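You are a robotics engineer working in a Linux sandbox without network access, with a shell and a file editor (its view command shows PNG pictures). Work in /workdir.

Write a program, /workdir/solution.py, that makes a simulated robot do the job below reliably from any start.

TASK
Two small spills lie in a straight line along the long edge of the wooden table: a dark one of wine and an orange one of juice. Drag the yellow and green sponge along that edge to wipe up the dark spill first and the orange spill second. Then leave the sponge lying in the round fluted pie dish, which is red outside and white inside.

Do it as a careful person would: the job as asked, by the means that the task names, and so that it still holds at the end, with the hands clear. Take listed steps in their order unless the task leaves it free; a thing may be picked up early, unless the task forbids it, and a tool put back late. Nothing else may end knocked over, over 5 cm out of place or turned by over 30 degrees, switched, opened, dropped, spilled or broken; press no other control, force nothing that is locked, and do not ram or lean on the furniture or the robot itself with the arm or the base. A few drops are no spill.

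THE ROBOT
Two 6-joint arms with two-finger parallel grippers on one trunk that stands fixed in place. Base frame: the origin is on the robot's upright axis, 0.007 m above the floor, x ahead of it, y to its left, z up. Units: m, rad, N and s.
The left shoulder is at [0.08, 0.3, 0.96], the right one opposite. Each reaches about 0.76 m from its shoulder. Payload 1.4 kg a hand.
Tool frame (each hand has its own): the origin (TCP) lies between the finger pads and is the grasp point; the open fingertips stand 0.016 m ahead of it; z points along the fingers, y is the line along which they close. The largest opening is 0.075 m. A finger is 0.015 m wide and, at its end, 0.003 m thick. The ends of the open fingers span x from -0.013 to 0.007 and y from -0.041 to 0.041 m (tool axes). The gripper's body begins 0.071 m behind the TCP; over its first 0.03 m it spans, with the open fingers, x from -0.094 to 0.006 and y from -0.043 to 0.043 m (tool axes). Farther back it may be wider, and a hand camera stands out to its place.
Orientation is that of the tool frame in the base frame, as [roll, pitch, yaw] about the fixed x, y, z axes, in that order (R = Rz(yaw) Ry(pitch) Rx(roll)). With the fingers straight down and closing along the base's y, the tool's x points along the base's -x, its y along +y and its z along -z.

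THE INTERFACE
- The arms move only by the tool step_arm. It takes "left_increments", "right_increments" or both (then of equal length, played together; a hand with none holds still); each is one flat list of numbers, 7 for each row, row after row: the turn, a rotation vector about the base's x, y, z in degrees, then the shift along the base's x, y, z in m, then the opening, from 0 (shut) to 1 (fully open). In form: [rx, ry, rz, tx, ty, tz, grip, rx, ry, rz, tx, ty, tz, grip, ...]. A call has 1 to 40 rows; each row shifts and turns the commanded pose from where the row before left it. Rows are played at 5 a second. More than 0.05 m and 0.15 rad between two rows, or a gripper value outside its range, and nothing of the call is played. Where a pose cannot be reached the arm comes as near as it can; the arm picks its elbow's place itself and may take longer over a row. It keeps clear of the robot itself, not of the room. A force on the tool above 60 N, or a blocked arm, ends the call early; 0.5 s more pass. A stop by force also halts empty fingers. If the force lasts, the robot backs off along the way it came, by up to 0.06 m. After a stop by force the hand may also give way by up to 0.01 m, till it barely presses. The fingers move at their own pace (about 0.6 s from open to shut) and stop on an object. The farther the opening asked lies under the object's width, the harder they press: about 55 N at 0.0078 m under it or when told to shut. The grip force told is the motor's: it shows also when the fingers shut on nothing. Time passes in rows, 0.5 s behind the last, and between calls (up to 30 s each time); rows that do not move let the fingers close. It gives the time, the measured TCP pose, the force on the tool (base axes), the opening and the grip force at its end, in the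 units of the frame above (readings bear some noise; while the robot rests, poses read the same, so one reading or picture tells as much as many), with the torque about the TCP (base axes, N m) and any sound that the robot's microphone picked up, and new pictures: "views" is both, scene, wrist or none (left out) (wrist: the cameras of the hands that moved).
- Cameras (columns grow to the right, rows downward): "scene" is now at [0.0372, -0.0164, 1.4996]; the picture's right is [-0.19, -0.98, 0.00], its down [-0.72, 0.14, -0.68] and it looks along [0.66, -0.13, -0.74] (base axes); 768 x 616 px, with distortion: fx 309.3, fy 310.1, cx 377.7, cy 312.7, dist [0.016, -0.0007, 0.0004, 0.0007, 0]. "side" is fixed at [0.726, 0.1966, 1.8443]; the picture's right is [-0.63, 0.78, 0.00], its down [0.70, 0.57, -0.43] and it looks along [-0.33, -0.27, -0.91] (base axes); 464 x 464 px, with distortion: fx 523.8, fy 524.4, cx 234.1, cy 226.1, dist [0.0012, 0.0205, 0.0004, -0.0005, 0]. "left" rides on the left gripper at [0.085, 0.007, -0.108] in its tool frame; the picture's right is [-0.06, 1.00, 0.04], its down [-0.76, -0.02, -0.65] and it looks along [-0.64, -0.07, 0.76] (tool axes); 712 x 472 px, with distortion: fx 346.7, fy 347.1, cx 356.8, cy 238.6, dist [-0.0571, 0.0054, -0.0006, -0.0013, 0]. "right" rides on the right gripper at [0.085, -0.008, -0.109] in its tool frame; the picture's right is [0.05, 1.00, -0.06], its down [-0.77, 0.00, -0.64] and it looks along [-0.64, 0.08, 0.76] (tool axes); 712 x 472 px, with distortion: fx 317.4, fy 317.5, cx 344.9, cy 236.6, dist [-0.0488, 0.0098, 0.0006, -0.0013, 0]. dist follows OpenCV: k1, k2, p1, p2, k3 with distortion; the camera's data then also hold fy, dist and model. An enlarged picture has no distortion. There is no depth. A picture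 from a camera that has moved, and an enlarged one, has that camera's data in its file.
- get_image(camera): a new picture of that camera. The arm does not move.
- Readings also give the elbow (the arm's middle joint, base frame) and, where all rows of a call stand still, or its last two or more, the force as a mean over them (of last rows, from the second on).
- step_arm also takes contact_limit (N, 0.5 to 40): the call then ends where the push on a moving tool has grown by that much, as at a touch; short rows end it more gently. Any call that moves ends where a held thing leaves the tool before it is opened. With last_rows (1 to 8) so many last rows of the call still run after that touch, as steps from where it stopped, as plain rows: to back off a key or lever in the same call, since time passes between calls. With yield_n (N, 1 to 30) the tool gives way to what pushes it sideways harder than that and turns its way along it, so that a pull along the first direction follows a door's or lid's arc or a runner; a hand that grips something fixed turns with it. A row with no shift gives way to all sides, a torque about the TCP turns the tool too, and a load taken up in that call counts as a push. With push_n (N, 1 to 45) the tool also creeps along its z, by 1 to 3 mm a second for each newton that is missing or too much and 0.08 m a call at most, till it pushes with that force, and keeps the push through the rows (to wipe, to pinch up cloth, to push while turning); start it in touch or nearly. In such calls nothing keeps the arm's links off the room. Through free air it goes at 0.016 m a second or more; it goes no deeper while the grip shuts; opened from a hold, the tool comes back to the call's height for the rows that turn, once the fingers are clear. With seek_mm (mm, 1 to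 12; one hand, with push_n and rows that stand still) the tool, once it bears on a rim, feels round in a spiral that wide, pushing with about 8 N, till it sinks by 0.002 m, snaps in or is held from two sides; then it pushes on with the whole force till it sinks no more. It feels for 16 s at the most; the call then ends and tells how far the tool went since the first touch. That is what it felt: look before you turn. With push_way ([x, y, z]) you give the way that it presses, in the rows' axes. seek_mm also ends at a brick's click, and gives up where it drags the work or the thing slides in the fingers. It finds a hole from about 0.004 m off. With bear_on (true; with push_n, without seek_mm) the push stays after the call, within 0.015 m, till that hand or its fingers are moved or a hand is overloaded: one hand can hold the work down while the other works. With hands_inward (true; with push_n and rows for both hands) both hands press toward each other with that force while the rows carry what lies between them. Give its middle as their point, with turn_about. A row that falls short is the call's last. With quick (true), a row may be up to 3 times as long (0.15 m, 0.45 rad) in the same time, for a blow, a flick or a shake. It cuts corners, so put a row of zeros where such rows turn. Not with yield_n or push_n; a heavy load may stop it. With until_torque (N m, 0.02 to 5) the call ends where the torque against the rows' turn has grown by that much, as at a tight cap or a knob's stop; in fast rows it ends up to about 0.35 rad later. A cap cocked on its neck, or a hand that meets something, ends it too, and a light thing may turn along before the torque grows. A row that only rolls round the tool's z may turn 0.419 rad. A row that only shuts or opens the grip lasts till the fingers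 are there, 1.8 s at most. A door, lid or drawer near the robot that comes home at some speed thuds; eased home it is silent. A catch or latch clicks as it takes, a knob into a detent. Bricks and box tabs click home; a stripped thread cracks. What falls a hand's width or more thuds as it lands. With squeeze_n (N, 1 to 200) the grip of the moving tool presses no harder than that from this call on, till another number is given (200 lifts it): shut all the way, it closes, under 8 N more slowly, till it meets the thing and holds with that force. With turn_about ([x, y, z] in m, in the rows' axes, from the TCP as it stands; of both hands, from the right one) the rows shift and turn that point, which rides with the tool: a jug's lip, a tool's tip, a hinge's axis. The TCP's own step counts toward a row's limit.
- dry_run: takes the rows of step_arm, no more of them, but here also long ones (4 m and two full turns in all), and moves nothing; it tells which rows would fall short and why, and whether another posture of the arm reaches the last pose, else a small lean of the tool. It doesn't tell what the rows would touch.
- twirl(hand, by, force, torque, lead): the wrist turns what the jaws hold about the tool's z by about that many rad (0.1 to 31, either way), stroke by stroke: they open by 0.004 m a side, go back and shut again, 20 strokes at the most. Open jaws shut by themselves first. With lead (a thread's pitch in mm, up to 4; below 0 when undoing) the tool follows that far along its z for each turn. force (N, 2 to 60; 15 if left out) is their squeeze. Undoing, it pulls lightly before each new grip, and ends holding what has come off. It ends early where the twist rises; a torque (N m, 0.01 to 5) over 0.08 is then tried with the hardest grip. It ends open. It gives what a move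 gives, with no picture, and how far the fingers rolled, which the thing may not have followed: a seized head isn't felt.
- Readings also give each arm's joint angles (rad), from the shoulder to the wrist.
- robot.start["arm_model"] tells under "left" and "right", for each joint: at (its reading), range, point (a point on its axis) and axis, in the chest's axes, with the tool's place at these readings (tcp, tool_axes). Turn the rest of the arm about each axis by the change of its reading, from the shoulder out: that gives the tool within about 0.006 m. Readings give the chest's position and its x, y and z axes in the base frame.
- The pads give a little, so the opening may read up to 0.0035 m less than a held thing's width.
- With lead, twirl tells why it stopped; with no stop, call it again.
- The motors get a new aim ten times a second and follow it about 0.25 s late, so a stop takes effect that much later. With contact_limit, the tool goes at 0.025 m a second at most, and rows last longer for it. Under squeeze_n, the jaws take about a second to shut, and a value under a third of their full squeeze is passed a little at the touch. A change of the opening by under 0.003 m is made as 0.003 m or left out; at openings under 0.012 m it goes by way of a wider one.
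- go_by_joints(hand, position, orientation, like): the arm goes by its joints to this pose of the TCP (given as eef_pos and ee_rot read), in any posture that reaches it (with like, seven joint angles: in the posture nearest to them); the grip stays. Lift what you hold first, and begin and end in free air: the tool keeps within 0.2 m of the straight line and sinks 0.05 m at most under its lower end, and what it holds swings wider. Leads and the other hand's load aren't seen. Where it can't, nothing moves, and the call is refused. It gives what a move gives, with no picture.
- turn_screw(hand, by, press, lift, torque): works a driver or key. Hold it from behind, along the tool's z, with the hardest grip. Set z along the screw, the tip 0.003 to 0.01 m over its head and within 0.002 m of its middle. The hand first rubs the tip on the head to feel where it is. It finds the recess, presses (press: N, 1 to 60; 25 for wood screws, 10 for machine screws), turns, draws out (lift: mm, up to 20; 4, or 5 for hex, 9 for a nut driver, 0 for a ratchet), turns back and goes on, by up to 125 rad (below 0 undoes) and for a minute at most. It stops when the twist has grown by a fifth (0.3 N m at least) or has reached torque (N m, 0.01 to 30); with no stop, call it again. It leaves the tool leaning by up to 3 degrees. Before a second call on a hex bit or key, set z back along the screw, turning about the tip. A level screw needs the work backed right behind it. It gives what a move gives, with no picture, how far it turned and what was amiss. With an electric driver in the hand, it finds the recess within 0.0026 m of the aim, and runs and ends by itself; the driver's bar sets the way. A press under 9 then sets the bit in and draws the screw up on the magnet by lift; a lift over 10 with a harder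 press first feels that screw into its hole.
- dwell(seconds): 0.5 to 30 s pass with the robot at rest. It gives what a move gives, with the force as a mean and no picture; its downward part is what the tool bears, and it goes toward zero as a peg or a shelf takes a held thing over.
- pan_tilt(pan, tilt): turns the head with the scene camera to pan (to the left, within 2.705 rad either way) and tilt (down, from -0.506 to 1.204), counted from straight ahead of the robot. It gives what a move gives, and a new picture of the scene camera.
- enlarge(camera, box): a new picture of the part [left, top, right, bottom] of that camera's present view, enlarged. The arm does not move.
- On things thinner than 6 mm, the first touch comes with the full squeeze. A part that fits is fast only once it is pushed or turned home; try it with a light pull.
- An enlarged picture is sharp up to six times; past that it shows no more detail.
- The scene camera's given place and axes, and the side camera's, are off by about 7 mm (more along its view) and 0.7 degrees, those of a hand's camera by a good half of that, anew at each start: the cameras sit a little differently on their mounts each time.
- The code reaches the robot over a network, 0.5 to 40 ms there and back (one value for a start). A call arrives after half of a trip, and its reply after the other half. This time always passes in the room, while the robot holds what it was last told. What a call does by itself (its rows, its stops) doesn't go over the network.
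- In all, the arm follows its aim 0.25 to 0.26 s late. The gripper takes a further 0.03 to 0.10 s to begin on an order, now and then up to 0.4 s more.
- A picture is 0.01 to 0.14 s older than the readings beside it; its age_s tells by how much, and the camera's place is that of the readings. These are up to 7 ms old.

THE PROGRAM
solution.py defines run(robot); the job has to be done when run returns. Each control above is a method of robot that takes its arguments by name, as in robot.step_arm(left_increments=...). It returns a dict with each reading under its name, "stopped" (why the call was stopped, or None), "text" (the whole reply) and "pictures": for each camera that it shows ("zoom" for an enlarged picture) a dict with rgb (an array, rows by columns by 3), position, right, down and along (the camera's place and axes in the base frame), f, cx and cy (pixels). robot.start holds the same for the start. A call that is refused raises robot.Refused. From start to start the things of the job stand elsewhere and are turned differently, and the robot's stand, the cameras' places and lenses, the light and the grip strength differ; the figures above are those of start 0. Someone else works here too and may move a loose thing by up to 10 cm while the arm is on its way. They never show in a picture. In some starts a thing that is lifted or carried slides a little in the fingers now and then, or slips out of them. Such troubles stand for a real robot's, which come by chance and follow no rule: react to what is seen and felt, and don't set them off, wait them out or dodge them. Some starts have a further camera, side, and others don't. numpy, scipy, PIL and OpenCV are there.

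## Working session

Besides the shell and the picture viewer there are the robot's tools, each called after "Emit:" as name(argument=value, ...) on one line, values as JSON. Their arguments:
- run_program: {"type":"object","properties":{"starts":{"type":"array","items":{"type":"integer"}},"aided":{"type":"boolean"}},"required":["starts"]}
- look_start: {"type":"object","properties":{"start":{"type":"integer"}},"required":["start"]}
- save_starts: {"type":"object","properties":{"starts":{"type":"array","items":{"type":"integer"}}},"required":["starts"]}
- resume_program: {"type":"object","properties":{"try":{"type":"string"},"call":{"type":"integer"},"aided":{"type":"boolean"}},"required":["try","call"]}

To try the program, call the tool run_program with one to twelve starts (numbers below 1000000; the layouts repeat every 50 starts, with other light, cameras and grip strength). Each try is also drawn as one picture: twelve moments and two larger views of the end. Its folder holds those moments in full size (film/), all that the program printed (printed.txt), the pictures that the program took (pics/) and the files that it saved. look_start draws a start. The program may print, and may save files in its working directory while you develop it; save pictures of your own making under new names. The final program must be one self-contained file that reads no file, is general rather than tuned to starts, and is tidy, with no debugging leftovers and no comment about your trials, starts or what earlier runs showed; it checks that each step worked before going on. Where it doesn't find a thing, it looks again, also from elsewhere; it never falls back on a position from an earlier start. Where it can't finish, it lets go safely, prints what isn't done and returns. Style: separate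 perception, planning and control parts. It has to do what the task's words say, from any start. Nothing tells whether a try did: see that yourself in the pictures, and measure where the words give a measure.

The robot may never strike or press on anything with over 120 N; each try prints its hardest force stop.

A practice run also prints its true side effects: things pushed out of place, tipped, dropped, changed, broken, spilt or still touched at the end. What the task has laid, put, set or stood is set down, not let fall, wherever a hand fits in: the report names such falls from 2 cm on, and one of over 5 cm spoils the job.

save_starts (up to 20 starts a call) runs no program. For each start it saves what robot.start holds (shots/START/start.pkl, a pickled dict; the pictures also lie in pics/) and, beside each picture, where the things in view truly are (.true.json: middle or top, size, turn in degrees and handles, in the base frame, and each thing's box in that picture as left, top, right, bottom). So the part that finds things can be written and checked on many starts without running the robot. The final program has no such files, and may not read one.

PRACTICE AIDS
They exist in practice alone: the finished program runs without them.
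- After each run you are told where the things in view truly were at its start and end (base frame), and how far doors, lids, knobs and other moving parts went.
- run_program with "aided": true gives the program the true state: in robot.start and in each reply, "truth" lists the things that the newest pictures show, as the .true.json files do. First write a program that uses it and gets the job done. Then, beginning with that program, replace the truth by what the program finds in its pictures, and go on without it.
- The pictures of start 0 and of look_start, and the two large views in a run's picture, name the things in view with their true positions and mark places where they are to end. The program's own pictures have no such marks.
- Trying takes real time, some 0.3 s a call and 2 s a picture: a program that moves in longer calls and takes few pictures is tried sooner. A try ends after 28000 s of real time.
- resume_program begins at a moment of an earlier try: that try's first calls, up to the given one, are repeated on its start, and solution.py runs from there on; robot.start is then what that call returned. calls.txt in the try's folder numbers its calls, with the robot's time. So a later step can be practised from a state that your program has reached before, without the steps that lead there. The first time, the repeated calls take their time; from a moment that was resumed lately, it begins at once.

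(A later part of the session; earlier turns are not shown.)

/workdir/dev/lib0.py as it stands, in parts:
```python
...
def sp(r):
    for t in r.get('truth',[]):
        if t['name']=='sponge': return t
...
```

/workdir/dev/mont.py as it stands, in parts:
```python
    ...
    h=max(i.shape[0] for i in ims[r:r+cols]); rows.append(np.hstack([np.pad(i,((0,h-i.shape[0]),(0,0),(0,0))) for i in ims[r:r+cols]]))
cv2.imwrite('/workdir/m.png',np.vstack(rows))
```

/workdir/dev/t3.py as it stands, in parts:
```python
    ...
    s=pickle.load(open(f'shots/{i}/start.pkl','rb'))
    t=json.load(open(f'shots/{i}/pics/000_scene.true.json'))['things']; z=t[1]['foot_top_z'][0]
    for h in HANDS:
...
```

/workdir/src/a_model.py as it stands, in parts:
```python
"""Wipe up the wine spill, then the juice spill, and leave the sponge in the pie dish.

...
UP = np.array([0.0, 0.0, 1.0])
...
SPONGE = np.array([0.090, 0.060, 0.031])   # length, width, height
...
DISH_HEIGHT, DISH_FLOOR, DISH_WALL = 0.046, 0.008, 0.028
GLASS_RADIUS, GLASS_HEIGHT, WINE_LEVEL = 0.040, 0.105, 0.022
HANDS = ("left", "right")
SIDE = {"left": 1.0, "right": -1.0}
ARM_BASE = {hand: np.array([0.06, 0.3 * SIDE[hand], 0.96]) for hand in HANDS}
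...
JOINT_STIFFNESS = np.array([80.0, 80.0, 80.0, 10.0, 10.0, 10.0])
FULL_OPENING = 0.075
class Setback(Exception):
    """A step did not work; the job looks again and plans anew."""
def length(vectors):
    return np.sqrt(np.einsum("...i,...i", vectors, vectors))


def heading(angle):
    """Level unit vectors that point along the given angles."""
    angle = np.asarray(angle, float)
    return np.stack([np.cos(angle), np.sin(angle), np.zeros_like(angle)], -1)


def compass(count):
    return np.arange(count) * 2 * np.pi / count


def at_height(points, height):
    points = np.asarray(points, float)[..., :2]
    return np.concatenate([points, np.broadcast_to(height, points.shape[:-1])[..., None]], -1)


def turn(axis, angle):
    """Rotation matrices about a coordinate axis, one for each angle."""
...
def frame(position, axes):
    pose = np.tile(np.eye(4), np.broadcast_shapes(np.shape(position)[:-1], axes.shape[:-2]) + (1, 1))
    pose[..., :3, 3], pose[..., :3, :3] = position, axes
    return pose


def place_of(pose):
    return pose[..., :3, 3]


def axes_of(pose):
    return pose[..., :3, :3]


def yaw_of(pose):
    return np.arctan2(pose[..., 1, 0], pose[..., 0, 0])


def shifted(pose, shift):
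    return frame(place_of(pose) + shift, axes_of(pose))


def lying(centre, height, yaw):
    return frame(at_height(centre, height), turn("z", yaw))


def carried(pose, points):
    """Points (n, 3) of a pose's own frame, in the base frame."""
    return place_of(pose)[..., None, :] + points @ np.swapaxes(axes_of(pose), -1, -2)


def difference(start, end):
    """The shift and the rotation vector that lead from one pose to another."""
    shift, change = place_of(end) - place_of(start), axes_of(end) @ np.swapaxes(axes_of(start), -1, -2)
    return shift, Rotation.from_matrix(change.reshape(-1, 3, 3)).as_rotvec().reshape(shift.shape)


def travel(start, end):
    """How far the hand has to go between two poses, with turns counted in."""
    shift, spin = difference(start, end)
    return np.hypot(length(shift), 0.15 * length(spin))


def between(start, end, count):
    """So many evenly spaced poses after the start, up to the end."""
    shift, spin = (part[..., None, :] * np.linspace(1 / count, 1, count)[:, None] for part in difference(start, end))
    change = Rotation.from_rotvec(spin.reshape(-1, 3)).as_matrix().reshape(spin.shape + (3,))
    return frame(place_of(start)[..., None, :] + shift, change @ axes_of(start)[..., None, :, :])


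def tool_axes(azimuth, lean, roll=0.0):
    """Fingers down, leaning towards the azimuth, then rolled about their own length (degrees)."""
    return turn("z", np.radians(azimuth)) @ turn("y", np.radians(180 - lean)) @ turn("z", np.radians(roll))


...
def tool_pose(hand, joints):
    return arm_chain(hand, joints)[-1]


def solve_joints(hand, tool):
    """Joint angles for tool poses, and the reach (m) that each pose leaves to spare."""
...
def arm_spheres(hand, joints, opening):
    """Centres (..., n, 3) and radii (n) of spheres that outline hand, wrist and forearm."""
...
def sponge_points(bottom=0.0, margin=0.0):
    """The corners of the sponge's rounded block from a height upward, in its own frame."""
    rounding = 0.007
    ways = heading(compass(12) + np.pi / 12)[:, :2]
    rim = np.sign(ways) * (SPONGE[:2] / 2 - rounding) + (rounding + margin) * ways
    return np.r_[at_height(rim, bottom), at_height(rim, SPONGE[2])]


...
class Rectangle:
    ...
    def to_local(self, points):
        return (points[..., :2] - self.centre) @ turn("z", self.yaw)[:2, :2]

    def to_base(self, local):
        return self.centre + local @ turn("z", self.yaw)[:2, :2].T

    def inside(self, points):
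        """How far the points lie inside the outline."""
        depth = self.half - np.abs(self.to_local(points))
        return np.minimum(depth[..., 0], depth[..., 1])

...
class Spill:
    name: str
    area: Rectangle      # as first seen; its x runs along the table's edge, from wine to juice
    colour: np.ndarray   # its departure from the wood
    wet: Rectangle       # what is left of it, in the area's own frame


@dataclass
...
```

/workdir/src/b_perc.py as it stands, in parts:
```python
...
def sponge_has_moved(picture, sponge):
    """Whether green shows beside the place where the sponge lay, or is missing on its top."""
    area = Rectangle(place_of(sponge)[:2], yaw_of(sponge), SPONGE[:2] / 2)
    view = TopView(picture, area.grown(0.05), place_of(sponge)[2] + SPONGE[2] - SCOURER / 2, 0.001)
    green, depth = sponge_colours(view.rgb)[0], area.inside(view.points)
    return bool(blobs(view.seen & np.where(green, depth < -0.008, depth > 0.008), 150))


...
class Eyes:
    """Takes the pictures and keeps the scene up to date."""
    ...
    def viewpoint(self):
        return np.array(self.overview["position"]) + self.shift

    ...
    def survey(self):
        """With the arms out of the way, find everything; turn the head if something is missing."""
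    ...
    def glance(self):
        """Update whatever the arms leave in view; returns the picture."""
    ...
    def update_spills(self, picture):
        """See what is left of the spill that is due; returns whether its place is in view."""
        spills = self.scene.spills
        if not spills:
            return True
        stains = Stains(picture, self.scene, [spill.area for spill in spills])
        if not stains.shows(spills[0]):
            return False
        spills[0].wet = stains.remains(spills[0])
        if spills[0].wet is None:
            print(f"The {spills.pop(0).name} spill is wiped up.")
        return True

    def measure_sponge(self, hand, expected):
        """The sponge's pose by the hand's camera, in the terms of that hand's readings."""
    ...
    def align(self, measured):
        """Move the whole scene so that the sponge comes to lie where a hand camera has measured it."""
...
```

```bash
cd /workdir && python3 - <<'E'
s=open('src/a_model.py').read()
s=s.replace("""in the area's own frame
""","""in the area's own frame
    wipes: int = 0
""")
open('src/a_model.py','w').write(s)
s=open('src/b_perc.py').read()
s=s.replace("""        if not spills:
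            return True""","""        if not spills or not spills[0].wipes:
            return True""")
open('src/b_perc.py','w').write(s)
E
cat > src/c_plan.py <<'E'


# ======================================================================================
# Planning
# ======================================================================================

GRIP_WIDTH = 0.036      # the fingers' gap while they hold the sponge
CARRY = 0.025           # how high the sponge is carried over what lies below it
WIPE_MARGIN = 0.016     # how far the sponge's track reaches beyond a spill
CHANGE = 1.5            # the cost of setting the sponge down and taking it anew
BLOCKED = 1000.0        # the cost from which on a pose or a plan is impossible


@dataclass
class Hold:
    hand: str
    gripped: bool        # between the fingers, or else pinned to the table under their tips
    tool: np.ndarray     # the tool's pose in the sponge's frame
    cost: float

    def opening(self, holding):
        return self.gripped * (GRIP_WIDTH if holding else FULL_OPENING)

    def sponge_at(self, tool):
        return tool @ np.linalg.inv(self.tool)


@dataclass
class Move:
    purpose: str         # "take", "wipe", "place" or "set aside"
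    hold: Hold
    route: np.ndarray    # tool poses that lead to where the work begins
    sponges: np.ndarray  # the sponge's poses during the work


def list_holds():
    holds = []
    for hand in HANDS:
        for lean, offset in product((-30, -15, 0, 15, 25, 35, 42), (0.0, 0.02)):
            tool = frame([-np.copysign(offset, lean), 0.0, 0.025], tool_axes(0, lean))
            holds.append(Hold(hand, True, tool, 15 * offset + 0.004 * abs(lean - 15)))
        for azimuth, lean, roll in product((-45, 0, 45, 90), (35, 47, 57), (-108, -85, -60, 60, 85, 108)):
            axes = tool_axes(azimuth, lean, roll)
            holds.append(Hold(hand, False, frame((SPONGE[2] - 0.003) * UP - 0.012 * axes[:, 2], axes), 1.5))
    return holds


def backed_off(tool, share=1.0):
    """The pose from which the hand comes to the sponge, and to which it withdraws."""
    return shifted(tool, share * (0.025 * UP - 0.05 * tool[..., :3, 2]))


def rest_pose(hand):
    """Beside the robot, out of the head camera's view of the table."""
    azimuth = 55 * SIDE[hand]
    return frame(at_height(ARM_BASE[hand] + 0.25 * heading(np.radians(azimuth)), 1.06), tool_axes(azimuth, 20))


def first_way_to_rest(hand, tool):
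    """Up and in, and only then aside, since nothing is known of the table yet."""
    out = place_of(tool)[:2] - ARM_BASE[hand][:2]
    place = ARM_BASE[hand][:2] + out * min(1.0, 0.25 / length(out))
    return [frame(at_height(place, max(1.02, place_of(tool)[2])), axes_of(tool)), rest_pose(hand)]


def pressing(hand, tool, force):
    """The command under which the soft joints bring the tool to a pose where it bears down with a force."""
    joints = solve_joints(hand, shifted(tool, -0.0015 * force * UP))[0]
    levers = (place_of(tool_pose(hand, joints + 1e-4 * np.eye(6))) - place_of(tool_pose(hand, joints)))[:, 2] / 1e-4
    return tool_pose(hand, joints - force * levers / JOINT_STIFFNESS)


def strain(room):
    """The cost of having only a share of the room that is wanted."""
    return 5 * (1 - np.minimum(room, 1)) ** 2 + BLOCKED * (room < 0)


class Workspace:
    """Judges poses by their reach and their clearance, and finds routes between them."""

    SPONGE_SPHERES = np.array(list(product((-0.031, 0, 0.031), (-0.016, 0.016), [SPONGE[2] / 2])))

    def __init__(self, scene):
        self.scene = scene
        self.random = np.random.default_rng(0)

    def room_from_things(self, centres, radii, doubt):
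        dish, rise = self.scene.dish, centres[..., 2] - self.scene.height
        wall = np.array([DISH_WALL, DISH_HEIGHT])
        spot = np.stack([length(centres[..., :2] - dish.centre) - dish.radius + DISH_WALL, rise], -1)
        nearest = np.clip(spot @ wall / (wall @ wall), 0, 1)[..., None] * wall
        room = (length(spot - nearest) - radii) / (0.018 + doubt)
        for glass in self.scene.glasses:
            beside = np.maximum(length(centres[..., :2] - glass) - GLASS_RADIUS, 0)
            gap = np.hypot(beside, np.maximum(rise - GLASS_HEIGHT, 0)) - radii
            room = np.minimum(room, (gap - 0.005) / (0.03 + doubt))
        return room.min(-1)

    def arm_cost(self, hand, tools, opening, ground=0.0):
        joints, spare = solve_joints(hand, tools)
        room, reached = spare / 0.03, spare > 0
        centres, radii = arm_spheres(hand, joints[reached], opening)
        # The hand's true tilt is uncertain, so parts far from the TCP need more clearance.
        doubt = 0.13 * np.minimum(length(centres[:1] - place_of(tools[reached][:1])[:, None]), 0.16)
        rise = np.maximum(centres[..., 2] - self.scene.height - ground, 0)
        gap = np.hypot(rise, np.minimum(self.scene.table.inside(centres) + 0.03, 0)) - radii
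        room[reached] = np.min([room[reached], (gap / (0.003 + doubt)).min(-1),
                                self.room_from_things(centres, radii, doubt)], 0)
        return strain(room) + 0.4 * np.maximum(1 - spare / 0.08, 0) ** 2

    def sponge_cost(self, sponges, spills=()):
        """The sponge stays over the table, off the things on it, and off the given spills."""
        centres, radius = carried(sponges, self.SPONGE_SPHERES), SPONGE[2] / 2
        room = np.minimum(self.room_from_things(centres, radius, 0.0),
                          (self.scene.table.inside(place_of(sponges)) - 0.01) / 0.045)
        for spill in spills:
            room = np.minimum(room, (-spill.area.inside(centres).max(-1) - radius) / 0.025)
        return strain(room)

    def detours(self, hand, start, end, hold, count=160):
        """Tool poses scattered about the way between two others."""
        first, last = solve_joints(hand, np.array([start, end]))[0]
        tools = tool_pose(hand, first + self.random.random((count, 1)) * (last - first))
        scatter = np.linspace(0, 1, count)[:, None] * self.random.normal(size=(count, 4))
        scatter[:, 2] = np.abs(scatter[:, 2])
        if hold is None:
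            return shifted(tools, 0.13 * scatter[:, :3])
        sponges = hold.sponge_at(tools)
        height = self.scene.height + hold.gripped * (CARRY + 0.09 * scatter[:, 2])
        return lying(place_of(sponges) + 0.1 * scatter[:, :3], height, yaw_of(sponges) + 0.6 * scatter[:, 3]) @ hold.tool

    def route(self, hand, start, end, hold=None):
        """Tool poses that lead from start to end, empty-handed or with the sponge; None if there is no way."""
        def pose_cost(tools):
            if hold is None:
                return self.arm_cost(hand, tools, FULL_OPENING, SPONGE[2])
            sponges = hold.sponge_at(tools)
            return (self.arm_cost(hand, tools, hold.opening(True)) + self.sponge_cost(sponges, self.scene.spills[1:])
                    + 8 * np.maximum(place_of(sponges)[..., 2] - self.scene.height - CARRY, 0))

        def leg_cost(origins, targets):
            tools = between(origins, targets, 28)
            costs = pose_cost(tools)
            leaving = travel(start, tools) < 0.03
            costs = np.where(leaving, np.minimum(costs, 20), costs)
            return travel(origins, targets) * (1 + 2 * costs.mean(-1)) + BLOCKED * (costs.max(-1) >= BLOCKED)

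        vias = np.r_[[start, end], self.detours(hand, start, end, hold)]
        first, last = leg_cost(start, vias), leg_cost(vias, end)
        i, j = (np.r_[np.arange(len(vias)), self.random.choice(np.argsort(legs)[:70], 300)] for legs in (first, last))
        totals = first[i] + leg_cost(vias[i], vias[j]) + last[j] + 0.03 * (i > 1)
        best = totals.argmin()
        return np.array([vias[i[best]], vias[j[best]], end]) if totals[best] < BLOCKED else None


class Planner:
    """Chooses holds and moves, looking ahead to all that is left of the job."""

    def __init__(self, scene, holds):
        self.scene, self.holds, self.space = scene, holds, Workspace(scene)
        table = scene.table
        along, across = (np.arange(0.07 - half, half - 0.06, 0.035) for half in table.half)
        centres = table.to_base(np.stack(np.meshgrid(along, across), -1))
        self.spots = lying(centres[:, :, None], scene.height, table.yaw + compass(24))

    def strokes(self, spill):
        """Ways to drag the sponge along the edge, over a spill and back in a second lane, and their costs."""
        paths, costs = [], []
        for yaw, run_up in product(compass(24), (0.16, 0.08, 0.0)):
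            along, across = np.abs(carried(lying([0, 0], 0, yaw), sponge_points(margin=-0.003))).max(0)[:2]
            lane = max(spill.wet.half[1] + WIPE_MARGIN - across, 0.008)
            end = max(spill.wet.half[0] + WIPE_MARGIN - 0.02, 0.025) + 0.02 * abs(np.sin(2 * yaw))
            start = -max(run_up, end)
            corners = np.array([(start, -lane), (end, -lane), (end, lane), (max(start, -0.07), lane)])
            paths.append(lying(spill.area.to_base(spill.wet.centre + corners), self.scene.height, spill.area.yaw + yaw))
            costs.append(40 * lane + 0.15 * (run_up < 0.1) + 1.0 * (run_up == 0))
        return np.array(paths), np.array(costs)

    def placings(self, hand):
        """Poses in which to leave the sponge on the dish's floor, and their costs; a tilt adds reach."""
        dish = self.scene.dish
        out = at_height(dish.centre - ARM_BASE[hand][:2], 0.0)
        out /= length(out)
        poses, costs = [], []
        for offset, tilt in product(np.arange(0, dish.radius - DISH_WALL - 0.035, 0.01), (0, 12, 24, 36)):
            axes = Rotation.from_rotvec(np.radians(tilt) * np.cross(out, UP)).as_matrix() @ turn("z", compass(24))
            sponges = frame(at_height(dish.centre, self.scene.height + DISH_FLOOR) - offset * out, axes)
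            rise = -(sponge_points() @ axes[:, 2].T).min(0)
            poses.append(shifted(sponges, rise[:, None] * UP))
            costs.append(12 * offset + 250 * rise)
        return np.concatenate(poses)[:, None], np.concatenate(costs)

    def work(self, stage, hand):
        """The ways to do a stage of the job (each spill, then the dish), and what they cost whatever the hold."""
        spills = self.scene.spills
        paths, costs = self.strokes(spills[stage]) if stage < len(spills) else self.placings(hand)
        return paths, costs + self.space.sponge_cost(paths, spills[stage + 1:]).max(-1)

    def work_costs(self, stage, hold, work):
        paths, costs = work
        if stage < len(self.scene.spills):
            dragging = self.space.arm_cost(hold.hand, paths @ hold.tool, hold.opening(True)).max(-1)
            return costs + dragging + (not hold.gripped)
        if not hold.gripped:
            return costs + BLOCKED
        return costs + self.handling_cost(hold, paths[:, 0])

    def handling_cost(self, hold, sponges):
        """What it costs to take or to leave the sponge in these poses."""
        tools = sponges @ hold.tool
        costs = self.space.arm_cost(hold.hand, tools, hold.opening(False))
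        free = costs < BLOCKED
        costs[free] = np.maximum(costs[free], self.space.arm_cost(hold.hand, backed_off(tools[free]), hold.opening(False)))
        return costs

    def look_ahead(self):
        """Costs of the rest of the job: by hold, if it does the next stage; by hold, at best; by spot to set down on."""
        spills = self.scene.spills
        handling = np.array([self.handling_cost(hold, self.spots) for hold in self.holds])
        taking = handling + np.array([hold.cost for hold in self.holds])[:, None, None, None]
        best = np.zeros(len(self.holds))
        for stage in reversed(range(len(spills) + 1)):
            works = {hand: self.work(stage, hand) for hand in HANDS}
            best = direct = best + [self.work_costs(stage, hold, works[hold.hand]).min() for hold in self.holds]
            lying_cost = CHANGE + self.space.sponge_cost(self.spots, spills[stage:])
            lying_cost += BLOCKED * (length(place_of(self.spots)[..., :2] - self.scene.dish.centre) < self.scene.dish.radius)
            for _ in range(3):
                onward = (taking + best[:, None, None, None]).min(0)
                onward = np.minimum(onward, np.roll(onward, 12, -1))
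                # The sponge never comes to lie quite as planned, so a spot's neighbours count too.
                worse = ndimage.uniform_filter(np.minimum(onward - onward.min(), 6), 3, mode=("nearest", "nearest", "wrap"))
                onward += lying_cost + 0.5 * np.maximum(worse - (onward - onward.min()), 0)
                best = np.minimum(direct, (handling + onward).min((1, 2, 3)))
        return direct, best, onward

    def take(self):
        """The move that takes hold of the sponge where it lies."""
        best = self.look_ahead()[1]
        sponges = self.scene.sponge @ lying([0, 0], 0, compass(2))
        costs = np.array([self.handling_cost(hold, sponges) + hold.cost for hold in self.holds]) + best[:, None]
        for choice in cheapest(costs):
            hold, sponge = self.holds[choice[0]], sponges[choice[1]]
            route = self.space.route(hold.hand, rest_pose(hold.hand), backed_off(sponge @ hold.tool))
            if route is not None:
                return Move("take", hold, route, sponge[None])
        raise Setback("no hand can get to the sponge and on with it")

    def proceed(self, hold, tool):
        """The next move with the sponge in hand: the next stage, or to a spot where another hold takes over."""
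        direct, best, onward = self.look_ahead()
        index = next(i for i, other in enumerate(self.holds) if other is hold)
        paths, costs = work = self.work(0, hold.hand)
        options = [("wipe" if self.scene.spills else "place", paths, self.work_costs(0, hold, work)),
                   ("set aside", self.spots[..., None, :, :], self.handling_cost(hold, self.spots) + onward)]
        for purpose, paths, costs in options[::1 if direct[index] <= best[index] + 0.5 else -1]:
            rise = hold.gripped * (CARRY + (DISH_HEIGHT - DISH_FLOOR) * (purpose == "place"))
            starts = shifted(paths[..., 0, :, :] @ hold.tool, rise * UP)
            for choice in cheapest(costs + (1.0 if hold.gripped else 3.0) * travel(tool, starts)):
                route = self.space.route(hold.hand, tool, starts[choice], hold)
                if route is not None:
                    return Move(purpose, hold, route, paths[choice])
        raise Setback("there is no way on with the sponge")

    def stand_aside(self, hold, tool, eye):
        """A route that takes arm and sponge out of the head camera's view of the spill that is due."""
        spill = self.scene.spills[0]
        sponges = shifted(self.spots.reshape(-1, 4, 4), hold.gripped * CARRY * UP)
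        tools = sponges @ hold.tool
        costs = self.space.arm_cost(hold.hand, tools, hold.opening(True)) + self.space.sponge_cost(sponges, self.scene.spills)
        centres, radii = arm_spheres(hold.hand, solve_joints(hold.hand, tools)[0], hold.opening(True))
        sight = at_height(spill.area.centre, self.scene.height) - eye
        share = (centres - eye) @ sight / (sight @ sight)
        gaps = length(centres - eye - share[..., None] * sight) - radii - share * spill.area.half.max()
        for choice in cheapest(costs + 4 * travel(tool, tools) + BLOCKED * (gaps.min(-1) < 0.04), 3):
            route = self.space.route(hold.hand, tool, tools[choice], hold)
            if route is not None:
                return route
        return None


def cheapest(costs, count=8):
    """The indices of the few lowest costs that are possible at all."""
    order = np.argsort(costs, None)[:count]
    return [np.unravel_index(i, costs.shape) for i in order if costs.flat[i] < BLOCKED]
E
cat > src/d_ctrl.py <<'E'


# ======================================================================================
# Control
# ======================================================================================

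BRISK, STEADY, SLOW = 0.035, 0.022, 0.012   # m a row


class Rig:
    """Moves the arms, and keeps their commanded poses and their latest readings."""

    def __init__(self, robot):
        self.robot, self.reply = robot, robot.start
        self.aim = {hand: self.pose(hand) for hand in HANDS}
        self.opening = {hand: FULL_OPENING for hand in HANDS}

    def pose(self, hand):
        return frame(self.reply[f"{hand}_eef_pos"], Rotation.from_euler("xyz", self.reply[f"{hand}_ee_rot"]).as_matrix())

    def width(self, hand):
        return self.reply[f"{hand}_grip_width"]

    def grips(self, hand):
        return self.reply[f"{hand}_grip_force"] > 1.0

    def spheres(self, hand):
        return arm_spheres(hand, solve_joints(hand, self.pose(hand))[0], self.width(hand))

    def move(self, hand, poses, pace, rest=0):
        """Go through the poses in straight lines, then stand still for some rows."""
        aim, rows = self.aim[hand], []
        for pose in poses:
            shift, spin = difference(aim, pose)
            count = int(np.ceil(max(length(shift), length(spin) / 4) / pace - 1e-6))
            rows += [np.r_[np.degrees(spin), shift] / max(count, 1)] * count
            aim = pose
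        rows = [[*map(float, row), self.opening[hand] / FULL_OPENING] for row in rows + [np.zeros(6)] * rest]
        for first in range(0, len(rows), 40):
            self.reply = self.robot.step_arm(**{f"{hand}_increments": sum(rows[first:first + 40], [])})
            if self.reply["stopped"] or "out of reach" in self.reply["text"]:
                self.aim[hand] = self.pose(hand)
                raise Setback(f"the {hand} arm stopped: {self.reply['stopped'] or 'out of reach'}")
        self.aim[hand] = aim

    def set_opening(self, hand, opening):
        self.opening[hand] = opening
        self.move(hand, [], SLOW, rest=3)

    def settle_at(self, hand, pose, pace):
        """Go to a pose, and correct the command until the readings agree with it."""
        self.move(hand, [pose], pace, rest=1)
        for _ in range(3):
            error = place_of(pose) - place_of(self.pose(hand))
            if length(error) < 0.003:
                break
            self.move(hand, [shifted(self.aim[hand], np.clip(0.8 * error, -0.008, 0.008))], pace, rest=1)
        return place_of(pose) - place_of(self.pose(hand))


# ======================================================================================
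# The job
# ======================================================================================

DRAG_FORCE, WIPE_FORCE = 3.5, 4.5   # N
MOST_STEPS, MOST_SETBACKS, MOST_WIPES = 40, 10, 5


class Job:
    def __init__(self, robot):
        self.rig = Rig(robot)
        self.eyes = Eyes(self.rig)
        self.scene = self.eyes.scene
        self.holds = list_holds()
        self.hold = None      # how the sponge is held, if it is
        self.working = None   # the hand that is away from its rest

    def run(self):
        for hand in HANDS:
            self.rig.move(hand, first_way_to_rest(hand, self.rig.pose(hand)), BRISK)
        setbacks, step = 0, self.advance
        for _ in range(MOST_STEPS):
            try:
                if step():
                    print("The sponge lies in the pie dish.")
                    return
                step = self.advance
            except (Setback, self.rig.robot.Refused) as setback:
                print(f"Setback: {setback}.")
                setbacks, step = setbacks + 1, self.withdraw
                if setbacks == MOST_SETBACKS:
                    break
        self.give_up()

    def advance(self):
        """Do the next step; returns whether the whole job is seen to be done."""
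        scene = self.scene
        if self.hold is None:
            self.eyes.survey()
            if not scene.spills and scene.dish.holds(scene.sponge):
                return True
            move = Planner(scene, self.holds).take()
        else:
            move = Planner(scene, self.holds).proceed(self.hold, self.tool)
        {"take": self.take, "wipe": self.wipe, "place": self.place, "set aside": self.set_aside}[move.purpose](move)
        return False

    def take(self, move):
        rig, hold, hand, expected = self.rig, move.hold, move.hold.hand, move.sponges[0]
        self.working = hand
        rig.move(hand, move.route, BRISK, rest=2)
        sponge = self.eyes.measure_sponge(hand, expected)
        if sponge is None:
            hold.cost += 1.0
            raise Setback("the hand's camera does not show the sponge where it was")
        if travel(expected, sponge) > 0.05 or sponge_has_moved(self.eyes.glance(), expected):
            raise Setback("the sponge has moved")
        self.eyes.align(sponge)
        if Planner(self.scene, self.holds).handling_cost(hold, sponge[None])[0] >= BLOCKED:
            raise Setback("the hand has no room at the sponge")
        self.tool = sponge @ hold.tool
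        rig.opening[hand] = hold.opening(False)
        rig.settle_at(hand, backed_off(self.tool, 0.45), SLOW)
        if hold.gripped:
            if length(rig.settle_at(hand, self.tool, SLOW)) > 0.008:
                hold.cost += 1.0
                raise Setback("the fingers did not get down beside the sponge")
            rig.set_opening(hand, GRIP_WIDTH)
        self.hold = hold
        self.carry([shifted(self.tool, hold.gripped * CARRY * UP)], SLOW)

    def carry(self, route, pace=STEADY):
        """Take the sponge along a route, in the air or on the table as the hold allows."""
        if self.hold.gripped:
            self.rig.move(self.hold.hand, route, pace)
            self.tool = route[-1]
            self.check_grip()
        else:
            self.drag(route, DRAG_FORCE)

    def drag(self, route, force):
        """Press the sponge on the table and pull it along a route."""
        hand, poses = self.hold.hand, []
        for tool in route:
            poses += list(between(self.tool, tool, 1 + int(travel(self.tool, tool) / 0.06)))
            self.tool = tool
        self.rig.move(hand, [pressing(hand, pose, force) for pose in poses], SLOW, rest=1)

    def check_grip(self):
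        if not self.rig.grips(self.hold.hand):
            raise Setback("the sponge is not between the fingers")

    def wipe(self, move):
        hold, spill = self.hold, self.scene.spills[0]
        self.carry(move.route)
        self.drag(move.sponges @ hold.tool, (WIPE_FORCE + spill.wipes) if hold.gripped else DRAG_FORCE)
        self.carry([shifted(self.tool, hold.gripped * CARRY * UP)], SLOW)
        spill.wipes += 1
        route = Planner(self.scene, self.holds).stand_aside(hold, self.tool, self.eyes.viewpoint()) if hold.gripped else None
        if route is not None:
            self.carry(route)
        if route is None or not self.eyes.update_spills(self.eyes.glance()):
            self.withdraw()

    def place(self, move):
        centre = self.scene.dish.centre
        self.carry(move.route)
        self.eyes.glance()
        if length(self.scene.dish.centre - centre) < 0.012:
            self.withdraw(move.sponges[0])

    def set_aside(self, move):
        self.carry(move.route)
        self.withdraw(move.sponges[0])

    def withdraw(self, sponge=None):
        """Set the sponge down, in the given pose or where it is, let go, and return to rest."""
        rig, hold, hand = self.rig, self.hold, self.working
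        if hand is None:
            return
        self.hold = None
        if hold and hold.gripped and rig.grips(hand):
            if sponge is None:
                held = hold.sponge_at(rig.pose(hand))
                sponge = lying(place_of(held), self.scene.height + DISH_FLOOR * self.scene.dish.holds(held), yaw_of(held))
            rig.move(hand, [pressing(hand, sponge @ hold.tool, 1.0)], SLOW, rest=1)
        if hold and hold.gripped:
            rig.set_opening(hand, FULL_OPENING)
        rig.move(hand, [shifted(rig.pose(hand), 0.005 * UP), backed_off(rig.pose(hand))], SLOW)
        rig.opening[hand] = FULL_OPENING
        route = Workspace(self.scene).route(hand, rig.aim[hand], rest_pose(hand))
        if route is None:
            raise Setback("the hand has no free way back")
        rig.move(hand, route, BRISK)
        self.working = None

    def give_up(self):
        try:
            self.withdraw()
        except (Setback, self.rig.robot.Refused) as setback:
            print(f"Setback: {setback}.")
        spills = [spill.name for spill in self.scene.spills] if self.scene.spills is not None else ["wine", "juice"]
        print("Not done:", ", ".join([f"wiping up the {name} spill" for name in spills] + ["leaving the sponge in the pie dish"]))


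def run(robot):
    Job(robot).run()
E
cat > dev/common.py <<'E'
import glob,pickle,json,sys,time
src=''.join(open(f).read() for f in sorted(glob.glob('/workdir/src/*.py')))
open('/tmp/sol.py','w').write(src); sys.path.insert(0,'/tmp')
from sol import *
import sol
np.set_printoptions(linewidth=200,suppress=True,precision=3)
def mont(ims,cols,w=None,name='/workdir/m.png'):
    if w: ims=[cv2.resize(i,(w,int(i.shape[0]*w/i.shape[1])),interpolation=cv2.INTER_AREA) for i in ims]
    H=max(i.shape[0] for i in ims); W=max(i.shape[1] for i in ims)
    ims=[np.pad(i,((0,H-i.shape[0]),(0,W-i.shape[1]),(0,0))) for i in ims]
    while len(ims)%cols: ims.append(np.zeros_like(ims[0]))
    cv2.imwrite(name,np.vstack([np.hstack(ims[r:r+cols]) for r in range(0,len(ims),cols)])[:,:,::-1])
def label(im,t,s=0.6):
    im=np.ascontiguousarray(im); cv2.putText(im,str(t),(3,int(28*s)),0,s,(0,255,0),1 if s<0.8 else 2); return im
def sps(s):
    c=np.array(s['corners']);e=[c[1]-c[0]+c[2]-c[3],c[2]-c[1]+c[3]-c[0]];L=[np.linalg.norm(x[:2]) for x in e];k=int(np.argmax(L))
    return np.array(s['centre']), np.arctan2(e[k][1],e[k][0])%np.pi
def dataset(only=None):
    for n in sorted(int(f.split('/')[-1][:-4]) for f in glob.glob('/workdir/data/*.pkl')):
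        if not only or n in only: yield n,pickle.load(open(f'/workdir/data/{n}.pkl','rb'))
def truth(d):
    t=d['start_truth']; dish=[x for x in t if x['name']=='pie dish'][0]
    return dict(z=dish['foot_top_z'][0],dish=dish,sponge=sps([x for x in t if x['name']=='sponge'][0]),glasses=np.array([x['centre'][:2] for x in t if x['name']=='wine glass']))
class FakeRobot:
    class Refused(Exception): pass
    def __init__(s,d): s.d=d; s.start=d['scene']
    def get_image(s,camera): return s.d['scene']
    def pan_tilt(s,**k): print('PAN'); return s.d['scene']
    def enlarge(s,**k): return s.d['table']
def hs(h):
    z=h.tool[:3,2]; lean=np.degrees(np.arccos(-z[2])); az=np.degrees(np.arctan2(z[1],z[0]))
    if h.gripped: return f"{h.hand[0].upper()}grip{lean*np.sign(z[0]+1e-9):.0f}/{abs(h.tool[0,3])*1000:.0f}"
    m=tool_axes(az,lean).T@h.tool[:3,:3]
    return f"{h.hand[0].upper()}press az{az:.0f} l{lean:.0f} r{np.degrees(np.arctan2(m[1,0],m[0,0])):.0f}"
def ps(p): return f"({p[0,3]:.3f},{p[1,3]:.3f},{p[2,3]:.3f},{np.degrees(yaw_of(p)):.0f})"
E
cat > dev/p1.py <<'E'
from common import *
for n,d in dataset([int(a) for a in sys.argv[1:]]):
    t=truth(d); J=Job(FakeRobot(d)); t0=time.time(); J.eyes.survey(); sc=J.scene
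    J.eyes.align(lying(t['sponge'][0],t['z'],t['sponge'][1]))
    o=f'{n} g{len(sc.glasses)} '; hold=None; k=0
    try:
      for k in range(16):
        P=Planner(sc,J.holds)
        m=P.take() if hold is None else P.proceed(hold,tool)
        h=m.hold; c=P.space.arm_cost(h.hand,m.sponges@h.tool,h.opening(m.purpose=='wipe')).max()
        if m.purpose=='take': hold=h; tool=shifted(m.sponges[0]@h.tool,h.gripped*CARRY*UP); o+=f'| {hs(h)} {c:.1f}'
        elif m.purpose=='wipe':
            tool=shifted(m.sponges[-1]@h.tool,h.gripped*CARRY*UP); sp=sc.spills[0]
            r=P.stand_aside(h,tool,J.eyes.viewpoint()) if h.gripped else None
            o+=f" wipe(y{np.degrees(yaw_of(m.sponges[0])-sp.area.yaw)%180:.0f} {sp.area.to_local(place_of(m.sponges[0]))[0]:.2f}) {c:.1f}"; sc.spills.pop(0)
            if r is None: hold=None; sc.sponge=m.sponges[-1]; o+=' letgo '
            else: tool=r[-1]
        elif m.purpose=='set aside': hold=None; sc.sponge=m.sponges[0]; o+=f' aside{ps(sc.sponge)} {c:.1f} '
        else:
            s=m.sponges[0]; o+=f' place off{length(place_of(s)[:2]-sc.dish.centre):.2f} tilt{np.degrees(np.arccos(s[2,2])):.0f} {c:.1f}'; break
    except Setback as e: o+=' !!! '+str(e)
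    print(o,f'[{(time.time()-t0)/(k+1):.1f}s]',flush=True)
E
python3 dev/p1.py 0 18 30
```

```text
0 g2 | Rpress az45 l57 r-60 0.0 aside(0.420,-0.211,0.893,-49) 0.1 | Lgrip42/20 0.2 wipe(y45 -0.08) 0.0 wipe(y45 -0.16) 0.0 place off0.03 tilt0 0.2 [2.4s]
18 g2  !!! no hand can get to the sponge and on with it [1.8s]
30 g2  !!! no hand can get to the sponge and on with it [3.0s]
```

```bash
cd /workdir && cat > dev/p2.py <<'E'
from common import *
for n,d in dataset([int(a) for a in sys.argv[1:]]):
    t=truth(d); J=Job(FakeRobot(d)); J.eyes.survey(); sc=J.scene
    J.eyes.align(lying(t['sponge'][0],t['z'],t['sponge'][1]))
    print(n,ps(sc.sponge),sc.dish,sc.glasses,[s.area for s in sc.spills],sc.table)
    P=Planner(sc,J.holds)
    sponges = sc.sponge @ lying([0, 0], 0, compass(2))
    c=np.array([P.handling_cost(h,sponges).min() for h in J.holds])
    for g in (True,False): print(' take',[(hs(J.holds[i]),round(float(c[i]),1)) for i in np.argsort(c) if J.holds[i].gripped==g][:5])
    for st in range(3):
        W={h:P.work(st,h) for h in HANDS}
        c=np.array([P.work_costs(st,h,W[h.hand]).min() for h in J.holds])
        for H in HANDS: print(' stage',st,W[H][1].min().round(1),[(hs(J.holds[i]),round(float(c[i]),1)) for i in np.argsort(c) if J.holds[i].hand==H][:5])
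E
python3 dev/p2.py 0 18 30
```

```text
0 (0.485,-0.246,0.893,84) Dish(centre=array([0.668, 0.074]), radius=np.float64(0.13236482063674937)) [array([ 0.603, -0.286]), array([0.578, 0.268])] [Rectangle(centre=array([ 0.448, -0.076]), yaw=np.float64(1.4959365996074778), half=array([0.036, 0.032])), Rectangle(centre=array([0.458, 0.082]), yaw=np.float64(1.4959365996074778), half=array([0.032, 0.03 ]))] Rectangle(centre=array([0.576, 0.03 ]), yaw=np.float64(1.4959365996074778), half=array([0.392, 0.212]))
 take [('Rgrip-30/0', 2.3), ('Rgrip-30/20', 2.5), ('Rgrip-15/0', 2.7), ('Rgrip35/0', 2.8), ('Rgrip42/0', 3.0)]
 take [('Rpress az-45 l57 r85', 0.0), ('Rpress az-45 l57 r108', 0.0), ('Rpress az-45 l47 r108', 0.0), ('Rpress az-45 l47 r85', 0.0), ('Rpress az-45 l35 r108', 0.0)]
 stage 0 0.3 [('Lgrip42/20', 0.5), ('Lgrip42/0', 0.6), ('Lgrip35/20', 0.9), ('Lpress az90 l57 r-85', 1.3), ('Lpress az-45 l57 r-85', 1.3)]
 stage 0 0.3 [('Rgrip35/0', 0.3), ('Rgrip35/20', 0.3), ('Rgrip42/0', 0.3), ('Rgrip42/20', 0.3), ('Rgrip25/20', 0.3)]
 stage 1 0.3 [('Lgrip42/0', 0.3), ('Lgrip42/20', 0.3), ('Lgrip35/20', 0.3), ('Lgrip35/0', 0.4), ('Lgrip25/20', 0.5)]
 stage 1 0.3 [('Rgrip42/20', 0.3), ('Rgrip42/0', 0.4), ('Rgrip35/20', 0.5), ('Rpress az0 l47 r-60', 1.3), ('Rpress az0 l47 r60', 1.3)]
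 stage 2 0.0 [('Lgrip42/20', 0.5), ('Lgrip42/0', 0.9), ('Lgrip35/20', 2.0), ('Lgrip35/0', 2.9), ('Lgrip25/20', 3.6)]
 stage 2 0.0 [('Rgrip42/20', 3.7), ('Rgrip42/0', 3.8), ('Rgrip35/20', 4.9), ('Rgrip35/0', 6.1), ('Rgrip25/20', 6.4)]
18 (0.824,-0.159,0.904,52) Dish(centre=array([0.815, 0.118]), radius=np.float64(0.12038504767063035)) [array([ 0.739, -0.256]), array([0.605, 0.35 ])] [Rectangle(centre=array([ 0.58 , -0.024]), yaw=np.float64(1.5532542178525992), half=array([0.037, 0.029])), Rectangle(centre=array([0.584, 0.133]), yaw=np.float64(1.5532542178525992), half=array([0.033, 0.029]))] Rectangle(centre=array([0.709, 0.086]), yaw=np.float64(1.5532542178525992), half=array([0.402, 0.219]))
 take [('Rgrip-30/20', 1155.9), ('Rgrip-30/0', 1179.4), ('Rgrip42/20', 1199.2), ('Rgrip42/0', 1226.7), ('Rgrip-15/20', 1246.8)]
 take [('Rpress az-45 l57 r108', 1020.3), ('Rpress az-45 l57 r-108', 1024.6), ('Rpress az-45 l57 r85', 1029.4), ('Rpress az-45 l57 r-85', 1034.6), ('Rpress az-45 l57 r60', 1040.8)]
 stage 0 0.3 [('Lpress az-45 l57 r-85', 1.5), ('Lpress az0 l57 r-85', 1.5), ('Lpress az-45 l57 r85', 1.5), ('Lpress az90 l57 r-85', 1.5), ('Lpress az0 l57 r85', 1.5)]
 stage 0 0.3 [('Rgrip42/20', 0.5), ('Rpress az45 l57 r-60', 1.3), ('Rpress az45 l57 r85', 1.3), ('Rpress az45 l57 r60', 1.3), ('Rpress az0 l57 r-60', 1.3)]
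 stage 1 0.3 [('Lgrip42/20', 0.5), ('Lgrip42/0', 0.6), ('Lgrip35/20', 0.6), ('Lpress az-45 l57 r-60', 1.3), ('Lpress az0 l57 r-60', 1.3)]
 stage 1 0.3 [('Rpress az45 l57 r108', 1.4), ('Rpress az45 l57 r-85', 1.5), ('Rpress az45 l57 r85', 1.6), ('Rpress az-45 l57 r85', 1.7), ('Rpress az-45 l57 r-85', 1.7)]
 stage 2 0.0 [('Lgrip35/0', 13.4), ('Lgrip25/20', 14.7), ('Lpress az-45 l35 r-85', 1000.0), ('Lpress az-45 l35 r-108', 1000.0), ('Lpress az-45 l57 r-85', 1000.0)]
 stage 2 0.0 [('Rpress az0 l35 r-60', 1000.0), ('Rpress az0 l35 r60', 1000.0), ('Rpress az0 l35 r85', 1000.0), ('Rpress az0 l35 r108', 1000.0), ('Rpress az-45 l57 r85', 1000.0)]
30 (0.427,0.121,0.894,71) Dish(centre=array([ 0.502, -0.08 ]), radius=np.float64(0.1279187561861623)) [array([0.474, 0.32 ]), array([ 0.629, -0.247])] [Rectangle(centre=array([0.684, 0.118]), yaw=np.float64(4.799369036653925), half=array([0.033, 0.032])), Rectangle(centre=array([ 0.704, -0.038]), yaw=np.float64(4.799369036653925), half=array([0.03 , 0.022]))] Rectangle(centre=array([ 0.556, -0.007]), yaw=np.float64(1.6577763830641319), half=array([0.393, 0.231]))
 take [('Lgrip-15/0', 3.1), ('Lgrip-30/0', 3.2), ('Rgrip35/0', 3.5), ('Rgrip35/20', 3.6), ('Lgrip-15/20', 4.0)]
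 take [('Lpress az-45 l47 r60', 0.0), ('Lpress az45 l35 r-60', 0.0), ('Rpress az-45 l47 r60', 0.0), ('Rpress az0 l47 r-60', 0.0), ('Lpress az90 l35 r85', 0.0)]
 stage 0 0.3 [('Lpress az0 l47 r-85', 1.7), ('Lpress az-45 l47 r-85', 1.8), ('Lpress az45 l47 r-85', 1.8), ('Lpress az90 l57 r60', 1.8), ('Lpress az0 l57 r60', 1.8)]
 stage 0 0.3 [('Rpress az45 l57 r-108', 1016.8), ('Rpress az0 l57 r108', 1020.0), ('Rpress az90 l57 r108', 1022.3), ('Rpress az45 l57 r108', 1022.5), ('Rpress az-45 l57 r108', 1022.5)]
 stage 1 0.3 [('Lpress az-45 l57 r-108', 1008.0), ('Lpress az45 l57 r-108', 1008.0), ('Lpress az0 l57 r-108', 1009.0), ('Lpress az90 l57 r-108', 1009.0), ('Lpress az-45 l57 r85', 1009.5)]
 stage 1 0.3 [('Rpress az45 l57 r60', 1007.2), ('Rpress az90 l57 r60', 1007.2), ('Rpress az0 l57 r60', 1007.2), ('Rpress az-45 l57 r60', 1007.2), ('Rpress az45 l57 r85', 1007.8)]
 stage 2 0.0 [('Lgrip42/20', 0.2), ('Lgrip35/20', 0.2), ('Lgrip42/0', 0.4), ('Lgrip35/0', 0.5), ('Lgrip25/20', 1.9)]
 stage 2 0.0 [('Rgrip25/20', 0.0), ('Rgrip25/0', 0.1), ('Rgrip35/20', 0.1), ('Rgrip42/20', 0.2), ('Rgrip35/0', 0.4)]
```

```bash
cd /workdir && sed -i 's|spare / 0.03, spare > 0|spare / 0.02, spare > 0|' src/c_plan.py && cat > dev/p3.py <<'E'
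from common import *
def best(P,pt,z,name):
    for hand in HANDS:
        d=pt[:2]-ARM_BASE[hand][:2]; a0=np.degrees(np.arctan2(d[1],d[0]))
        G=np.array(list(product(np.arange(-50,51,5),np.arange(30,80,2.5),np.arange(-115,116,5))))
        A=tool_axes(G[:,0]+a0,G[:,1],G[:,2]); T=frame(at_height(pt,z+0.028)-0.012*A[:,:,2],A)
        c=P.space.arm_cost(hand,T,0.)
        o=np.argsort(c)[:1]; i=o[0]
        print('  ',name,hand,round(length(d),3),G[i],c[i].round(2),'spare',solve_joints(hand,T[i])[1].round(3),(c<1000).sum(), G[c<c[i]+1].min(0),G[c<c[i]+1].max(0))
for n,d in dataset([int(a) for a in sys.argv[1:]]):
    t=truth(d); J=Job(FakeRobot(d)); J.eyes.survey(); sc=J.scene
    J.eyes.align(lying(t['sponge'][0],t['z'],t['sponge'][1])); P=Planner(sc,J.holds)
    print(n)
    if n==18:
        for dx in (0,.01,.02,.03): best(P,place_of(sc.sponge)-[dx,0,0],sc.height,f'sponge-{dx}')
    else:
        for off in ((0,0),(-.025,.01),(.025,.01),(0,-.01)): best(P,sc.spills[1].area.to_base(np.array(off)),sc.height,f'juice{off}')
E
python3 dev/p3.py 18 30 31 24 12 6
```

```text
6
   juice(0, 0) left 0.748 [  0.   67.5 -95. ] 0.51 spare 0.017 505 [  -5.   65. -100.] [ 15.  70. -65.]
   juice(0, 0) right 0.599 [10.  52.5 30. ] 0.01 spare 0.076 7557 [ -50.   30. -115.] [ 50.  70. 115.]
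   juice(-0.025, 0.01) left 0.741 [  5.  65. -95.] 0.21 spare 0.021 884 [ -40.   60. -110.] [20. 75. 95.]
   juice(-0.025, 0.01) right 0.616 [ 30.  45. -65.] 0.05 spare 0.054 7620 [ -50.   30. -115.] [ 50.  70. 115.]
   juice(0.025, 0.01) left 0.771 [  5.  75. -90.] 2.71 spare 0.01 85 [   0.   70. -100.] [ 15.   77.5 -65. ]
   juice(0.025, 0.01) right 0.603 [ 5.  47.5 35. ] 0.05 spare 0.057 6684 [ -50.   30. -115.] [ 50.  70. 110.]
   juice(0, -0.01) left 0.74 [ -5.   67.5 -95. ] 0.5 spare 0.019 606 [ -10.    62.5 -105. ] [ 10.   72.5 -60. ]
   juice(0, -0.01) right 0.59 [ 0. 50. 15.] 0.0 spare 0.079 7774 [ -50.   30. -115.] [ 50.  70. 115.]
12
   juice(0, 0) left 0.741 [ -5.   67.5 -95. ] 0.5 spare 0.018 612 [ -10.    62.5 -105. ] [ 10.   72.5 -60. ]
   juice(0, 0) right 0.605 [10.  52.5 40. ] 0.0 spare 0.073 8180 [ -50.   30. -115.] [ 50.  70. 115.]
   juice(-0.025, 0.01) left 0.734 [  5.  65. -95.] 0.18 spare 0.029 1048 [ -40.    57.5 -115. ] [20. 75. 90.]
   juice(-0.025, 0.01) right 0.621 [30. 65. 95.] 0.01 spare 0.075 7541 [ -50.   30. -115.] [ 50.  70. 115.]
   juice(0.025, 0.01) left 0.765 [  0.   72.5 -90. ] 2.1 spare 0.008 152 [   0.    67.5 -100. ] [ 15.  75. -65.]
   juice(0.025, 0.01) right 0.61 [20.  57.5 80. ] 0.0 spare 0.083 8318 [ -50.   30. -115.] [ 50.  70. 115.]
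   juice(0, -0.01) left 0.733 [-10.   67.5 -95. ] 0.5 spare 0.018 678 [ -15.    62.5 -105. ] [  5.   72.5 -55. ]
   juice(0, -0.01) right 0.595 [10.  52.5 30. ] 0.0 spare 0.08 8575 [ -50.   30. -115.] [ 50.  70. 115.]
18
   sponge-0 left 0.891 [  10.    77.5 -115. ] 1184.2 spare -0.101 0 [ -15.    77.5 -115. ] [ 15.   77.5 115. ]
   sponge-0 right 0.777 [-15.  70.  95.] 1005.41 spare -0.0 0 [ -30.    67.5 -115. ] [ 30.   77.5 115. ]
   sponge-0.01 left 0.883 [  10.    77.5 -115. ] 1159.11 spare -0.092 0 [ -15.    77.5 -115. ] [ 15.   77.5 115. ]
   sponge-0.01 right 0.767 [-35.   77.5  90. ] 5.11 spare 0.004 6 [-35.  75.  75.] [-35.   77.5  95. ]
   sponge-0.02 left 0.874 [-10.   77.5 115. ] 1135.93 spare -0.084 0 [ -15.    77.5 -115. ] [ 15.   77.5 115. ]
   sponge-0.02 right 0.757 [-40.   77.5  85. ] 3.63 spare 0.004 38 [-40.  70. -75.] [-10.   77.5 100. ]
   sponge-0.03 left 0.866 [-10.   77.5 115. ] 1114.66 spare -0.075 0 [ -15.    77.5 -115. ] [ 15.   77.5 115. ]
   sponge-0.03 right 0.747 [-40.  75.  85.] 1.98 spare 0.01 159 [-40.   72.5 -90. ] [-10.   77.5  95. ]
24
   juice(0, 0) left 0.777 [ 10.  75. -90.] 2.6 spare 0.007 64 [  5.   72.5 -95. ] [ 15.   77.5 -80. ]
   juice(0, 0) right 0.622 [  0.  50. -10.] 0.05 spare 0.052 6322 [ -50.   30. -115.] [ 40.  70. 115.]
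   juice(-0.025, 0.01) left 0.769 [ 10.   72.5 -90. ] 1.72 spare 0.011 231 [-30.  70. -95.] [20.  77.5 90. ]
   juice(-0.025, 0.01) right 0.636 [-30.  60. -75.] 0.09 spare 0.043 6234 [ -50.    32.5 -115. ] [ 50.  70. 115.]
   juice(0.025, 0.01) left 0.801 [-10.   77.5 115. ] 1012.4 spare -0.011 0 [ -15.    77.5 -115. ] [ 15.   77.5 115. ]
   juice(0.025, 0.01) right 0.629 [15.  52.5 35. ] 0.08 spare 0.047 5322 [ -50.   30. -115.] [ 30.  70. 110.]
   juice(0, -0.01) left 0.77 [ 10.   72.5 -90. ] 1.54 spare 0.01 138 [  5.  70. -95.] [ 15.  75. -75.]
   juice(0, -0.01) right 0.612 [  0.  50. -10.] 0.02 spare 0.062 6946 [ -50.   30. -115.] [ 40.  70. 115.]
30
   juice(0, 0) left 0.727 [-10.  65. -85.] 0.47 spare 0.016 818 [ -20.    62.5 -100. ] [  5.   72.5 -50. ]
   juice(0, 0) right 0.695 [-15.   47.5  85. ] 1.88 spare 0.012 1260 [-30.  45. -95.] [40.  62.5 95. ]
   juice(-0.025, 0.01) left 0.722 [ -5.  65. -95.] 0.14 spare 0.032 1338 [ -30.    52.5 -115. ] [15. 70. 60.]
   juice(-0.025, 0.01) right 0.712 [20.  67.5 55. ] 2.32 spare 0.01 464 [  0.  50. -90.] [40.  72.5 70. ]
   juice(0.025, 0.01) left 0.749 [ -5.  70. -85.] 1.07 spare 0.013 265 [-10.   67.5 -95. ] [  5.   72.5 -60. ]
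   juice(0.025, 0.01) right 0.698 [ 5.  57.5 35. ] 1.32 spare 0.011 864 [-15.   47.5 -90. ] [35. 60. 50.]
   juice(0, -0.01) left 0.718 [-15.  65. -90.] 0.39 spare 0.017 936 [ -20.   60. -105.] [  0.   72.5 -50. ]
   juice(0, -0.01) right 0.686 [ 0. 55. 20.] 1.36 spare 0.013 1583 [-35.   42.5 -90. ] [30. 60. 95.]
31
   juice(0, 0) left 0.664 [-10.  65. -95.] 0.0 spare 0.081 4443 [ -50.    37.5 -115. ] [30. 75. 85.]
   juice(0, 0) right 0.72 [-15.   52.5  85. ] 3.33 spare 0.005 243 [-25.   52.5 -90. ] [20. 60. 90.]
   juice(-0.025, 0.01) left 0.662 [  5.  60. -85.] 0.0 spare 0.082 5103 [ -50.    37.5 -115. ] [35. 75. 90.]
   juice(-0.025, 0.01) right 0.739 [-15.   72.5 -60. ] 4.01 spare 0.005 16 [-20.   72.5 -75. ] [20. 75. 70.]
   juice(0.025, 0.01) left 0.684 [-15.  65. -95.] 0.05 spare 0.052 2930 [ -50.    42.5 -115. ] [20. 70. 75.]
   juice(0.025, 0.01) right 0.72 [-10.   52.5  85. ] 3.48 spare 0.004 188 [-30.  50. -85.] [ 0.  62.5 95. ]
   juice(0, -0.01) left 0.655 [-10.   62.5 -90. ] 0.0 spare 0.081 4749 [ -50.   35. -115.] [35. 75. 75.]
   juice(0, -0.01) right 0.711 [ 15.  50. -90.] 3.05 spare 0.008 387 [-25.   47.5 -95. ] [ 25.  60. 100.]
```

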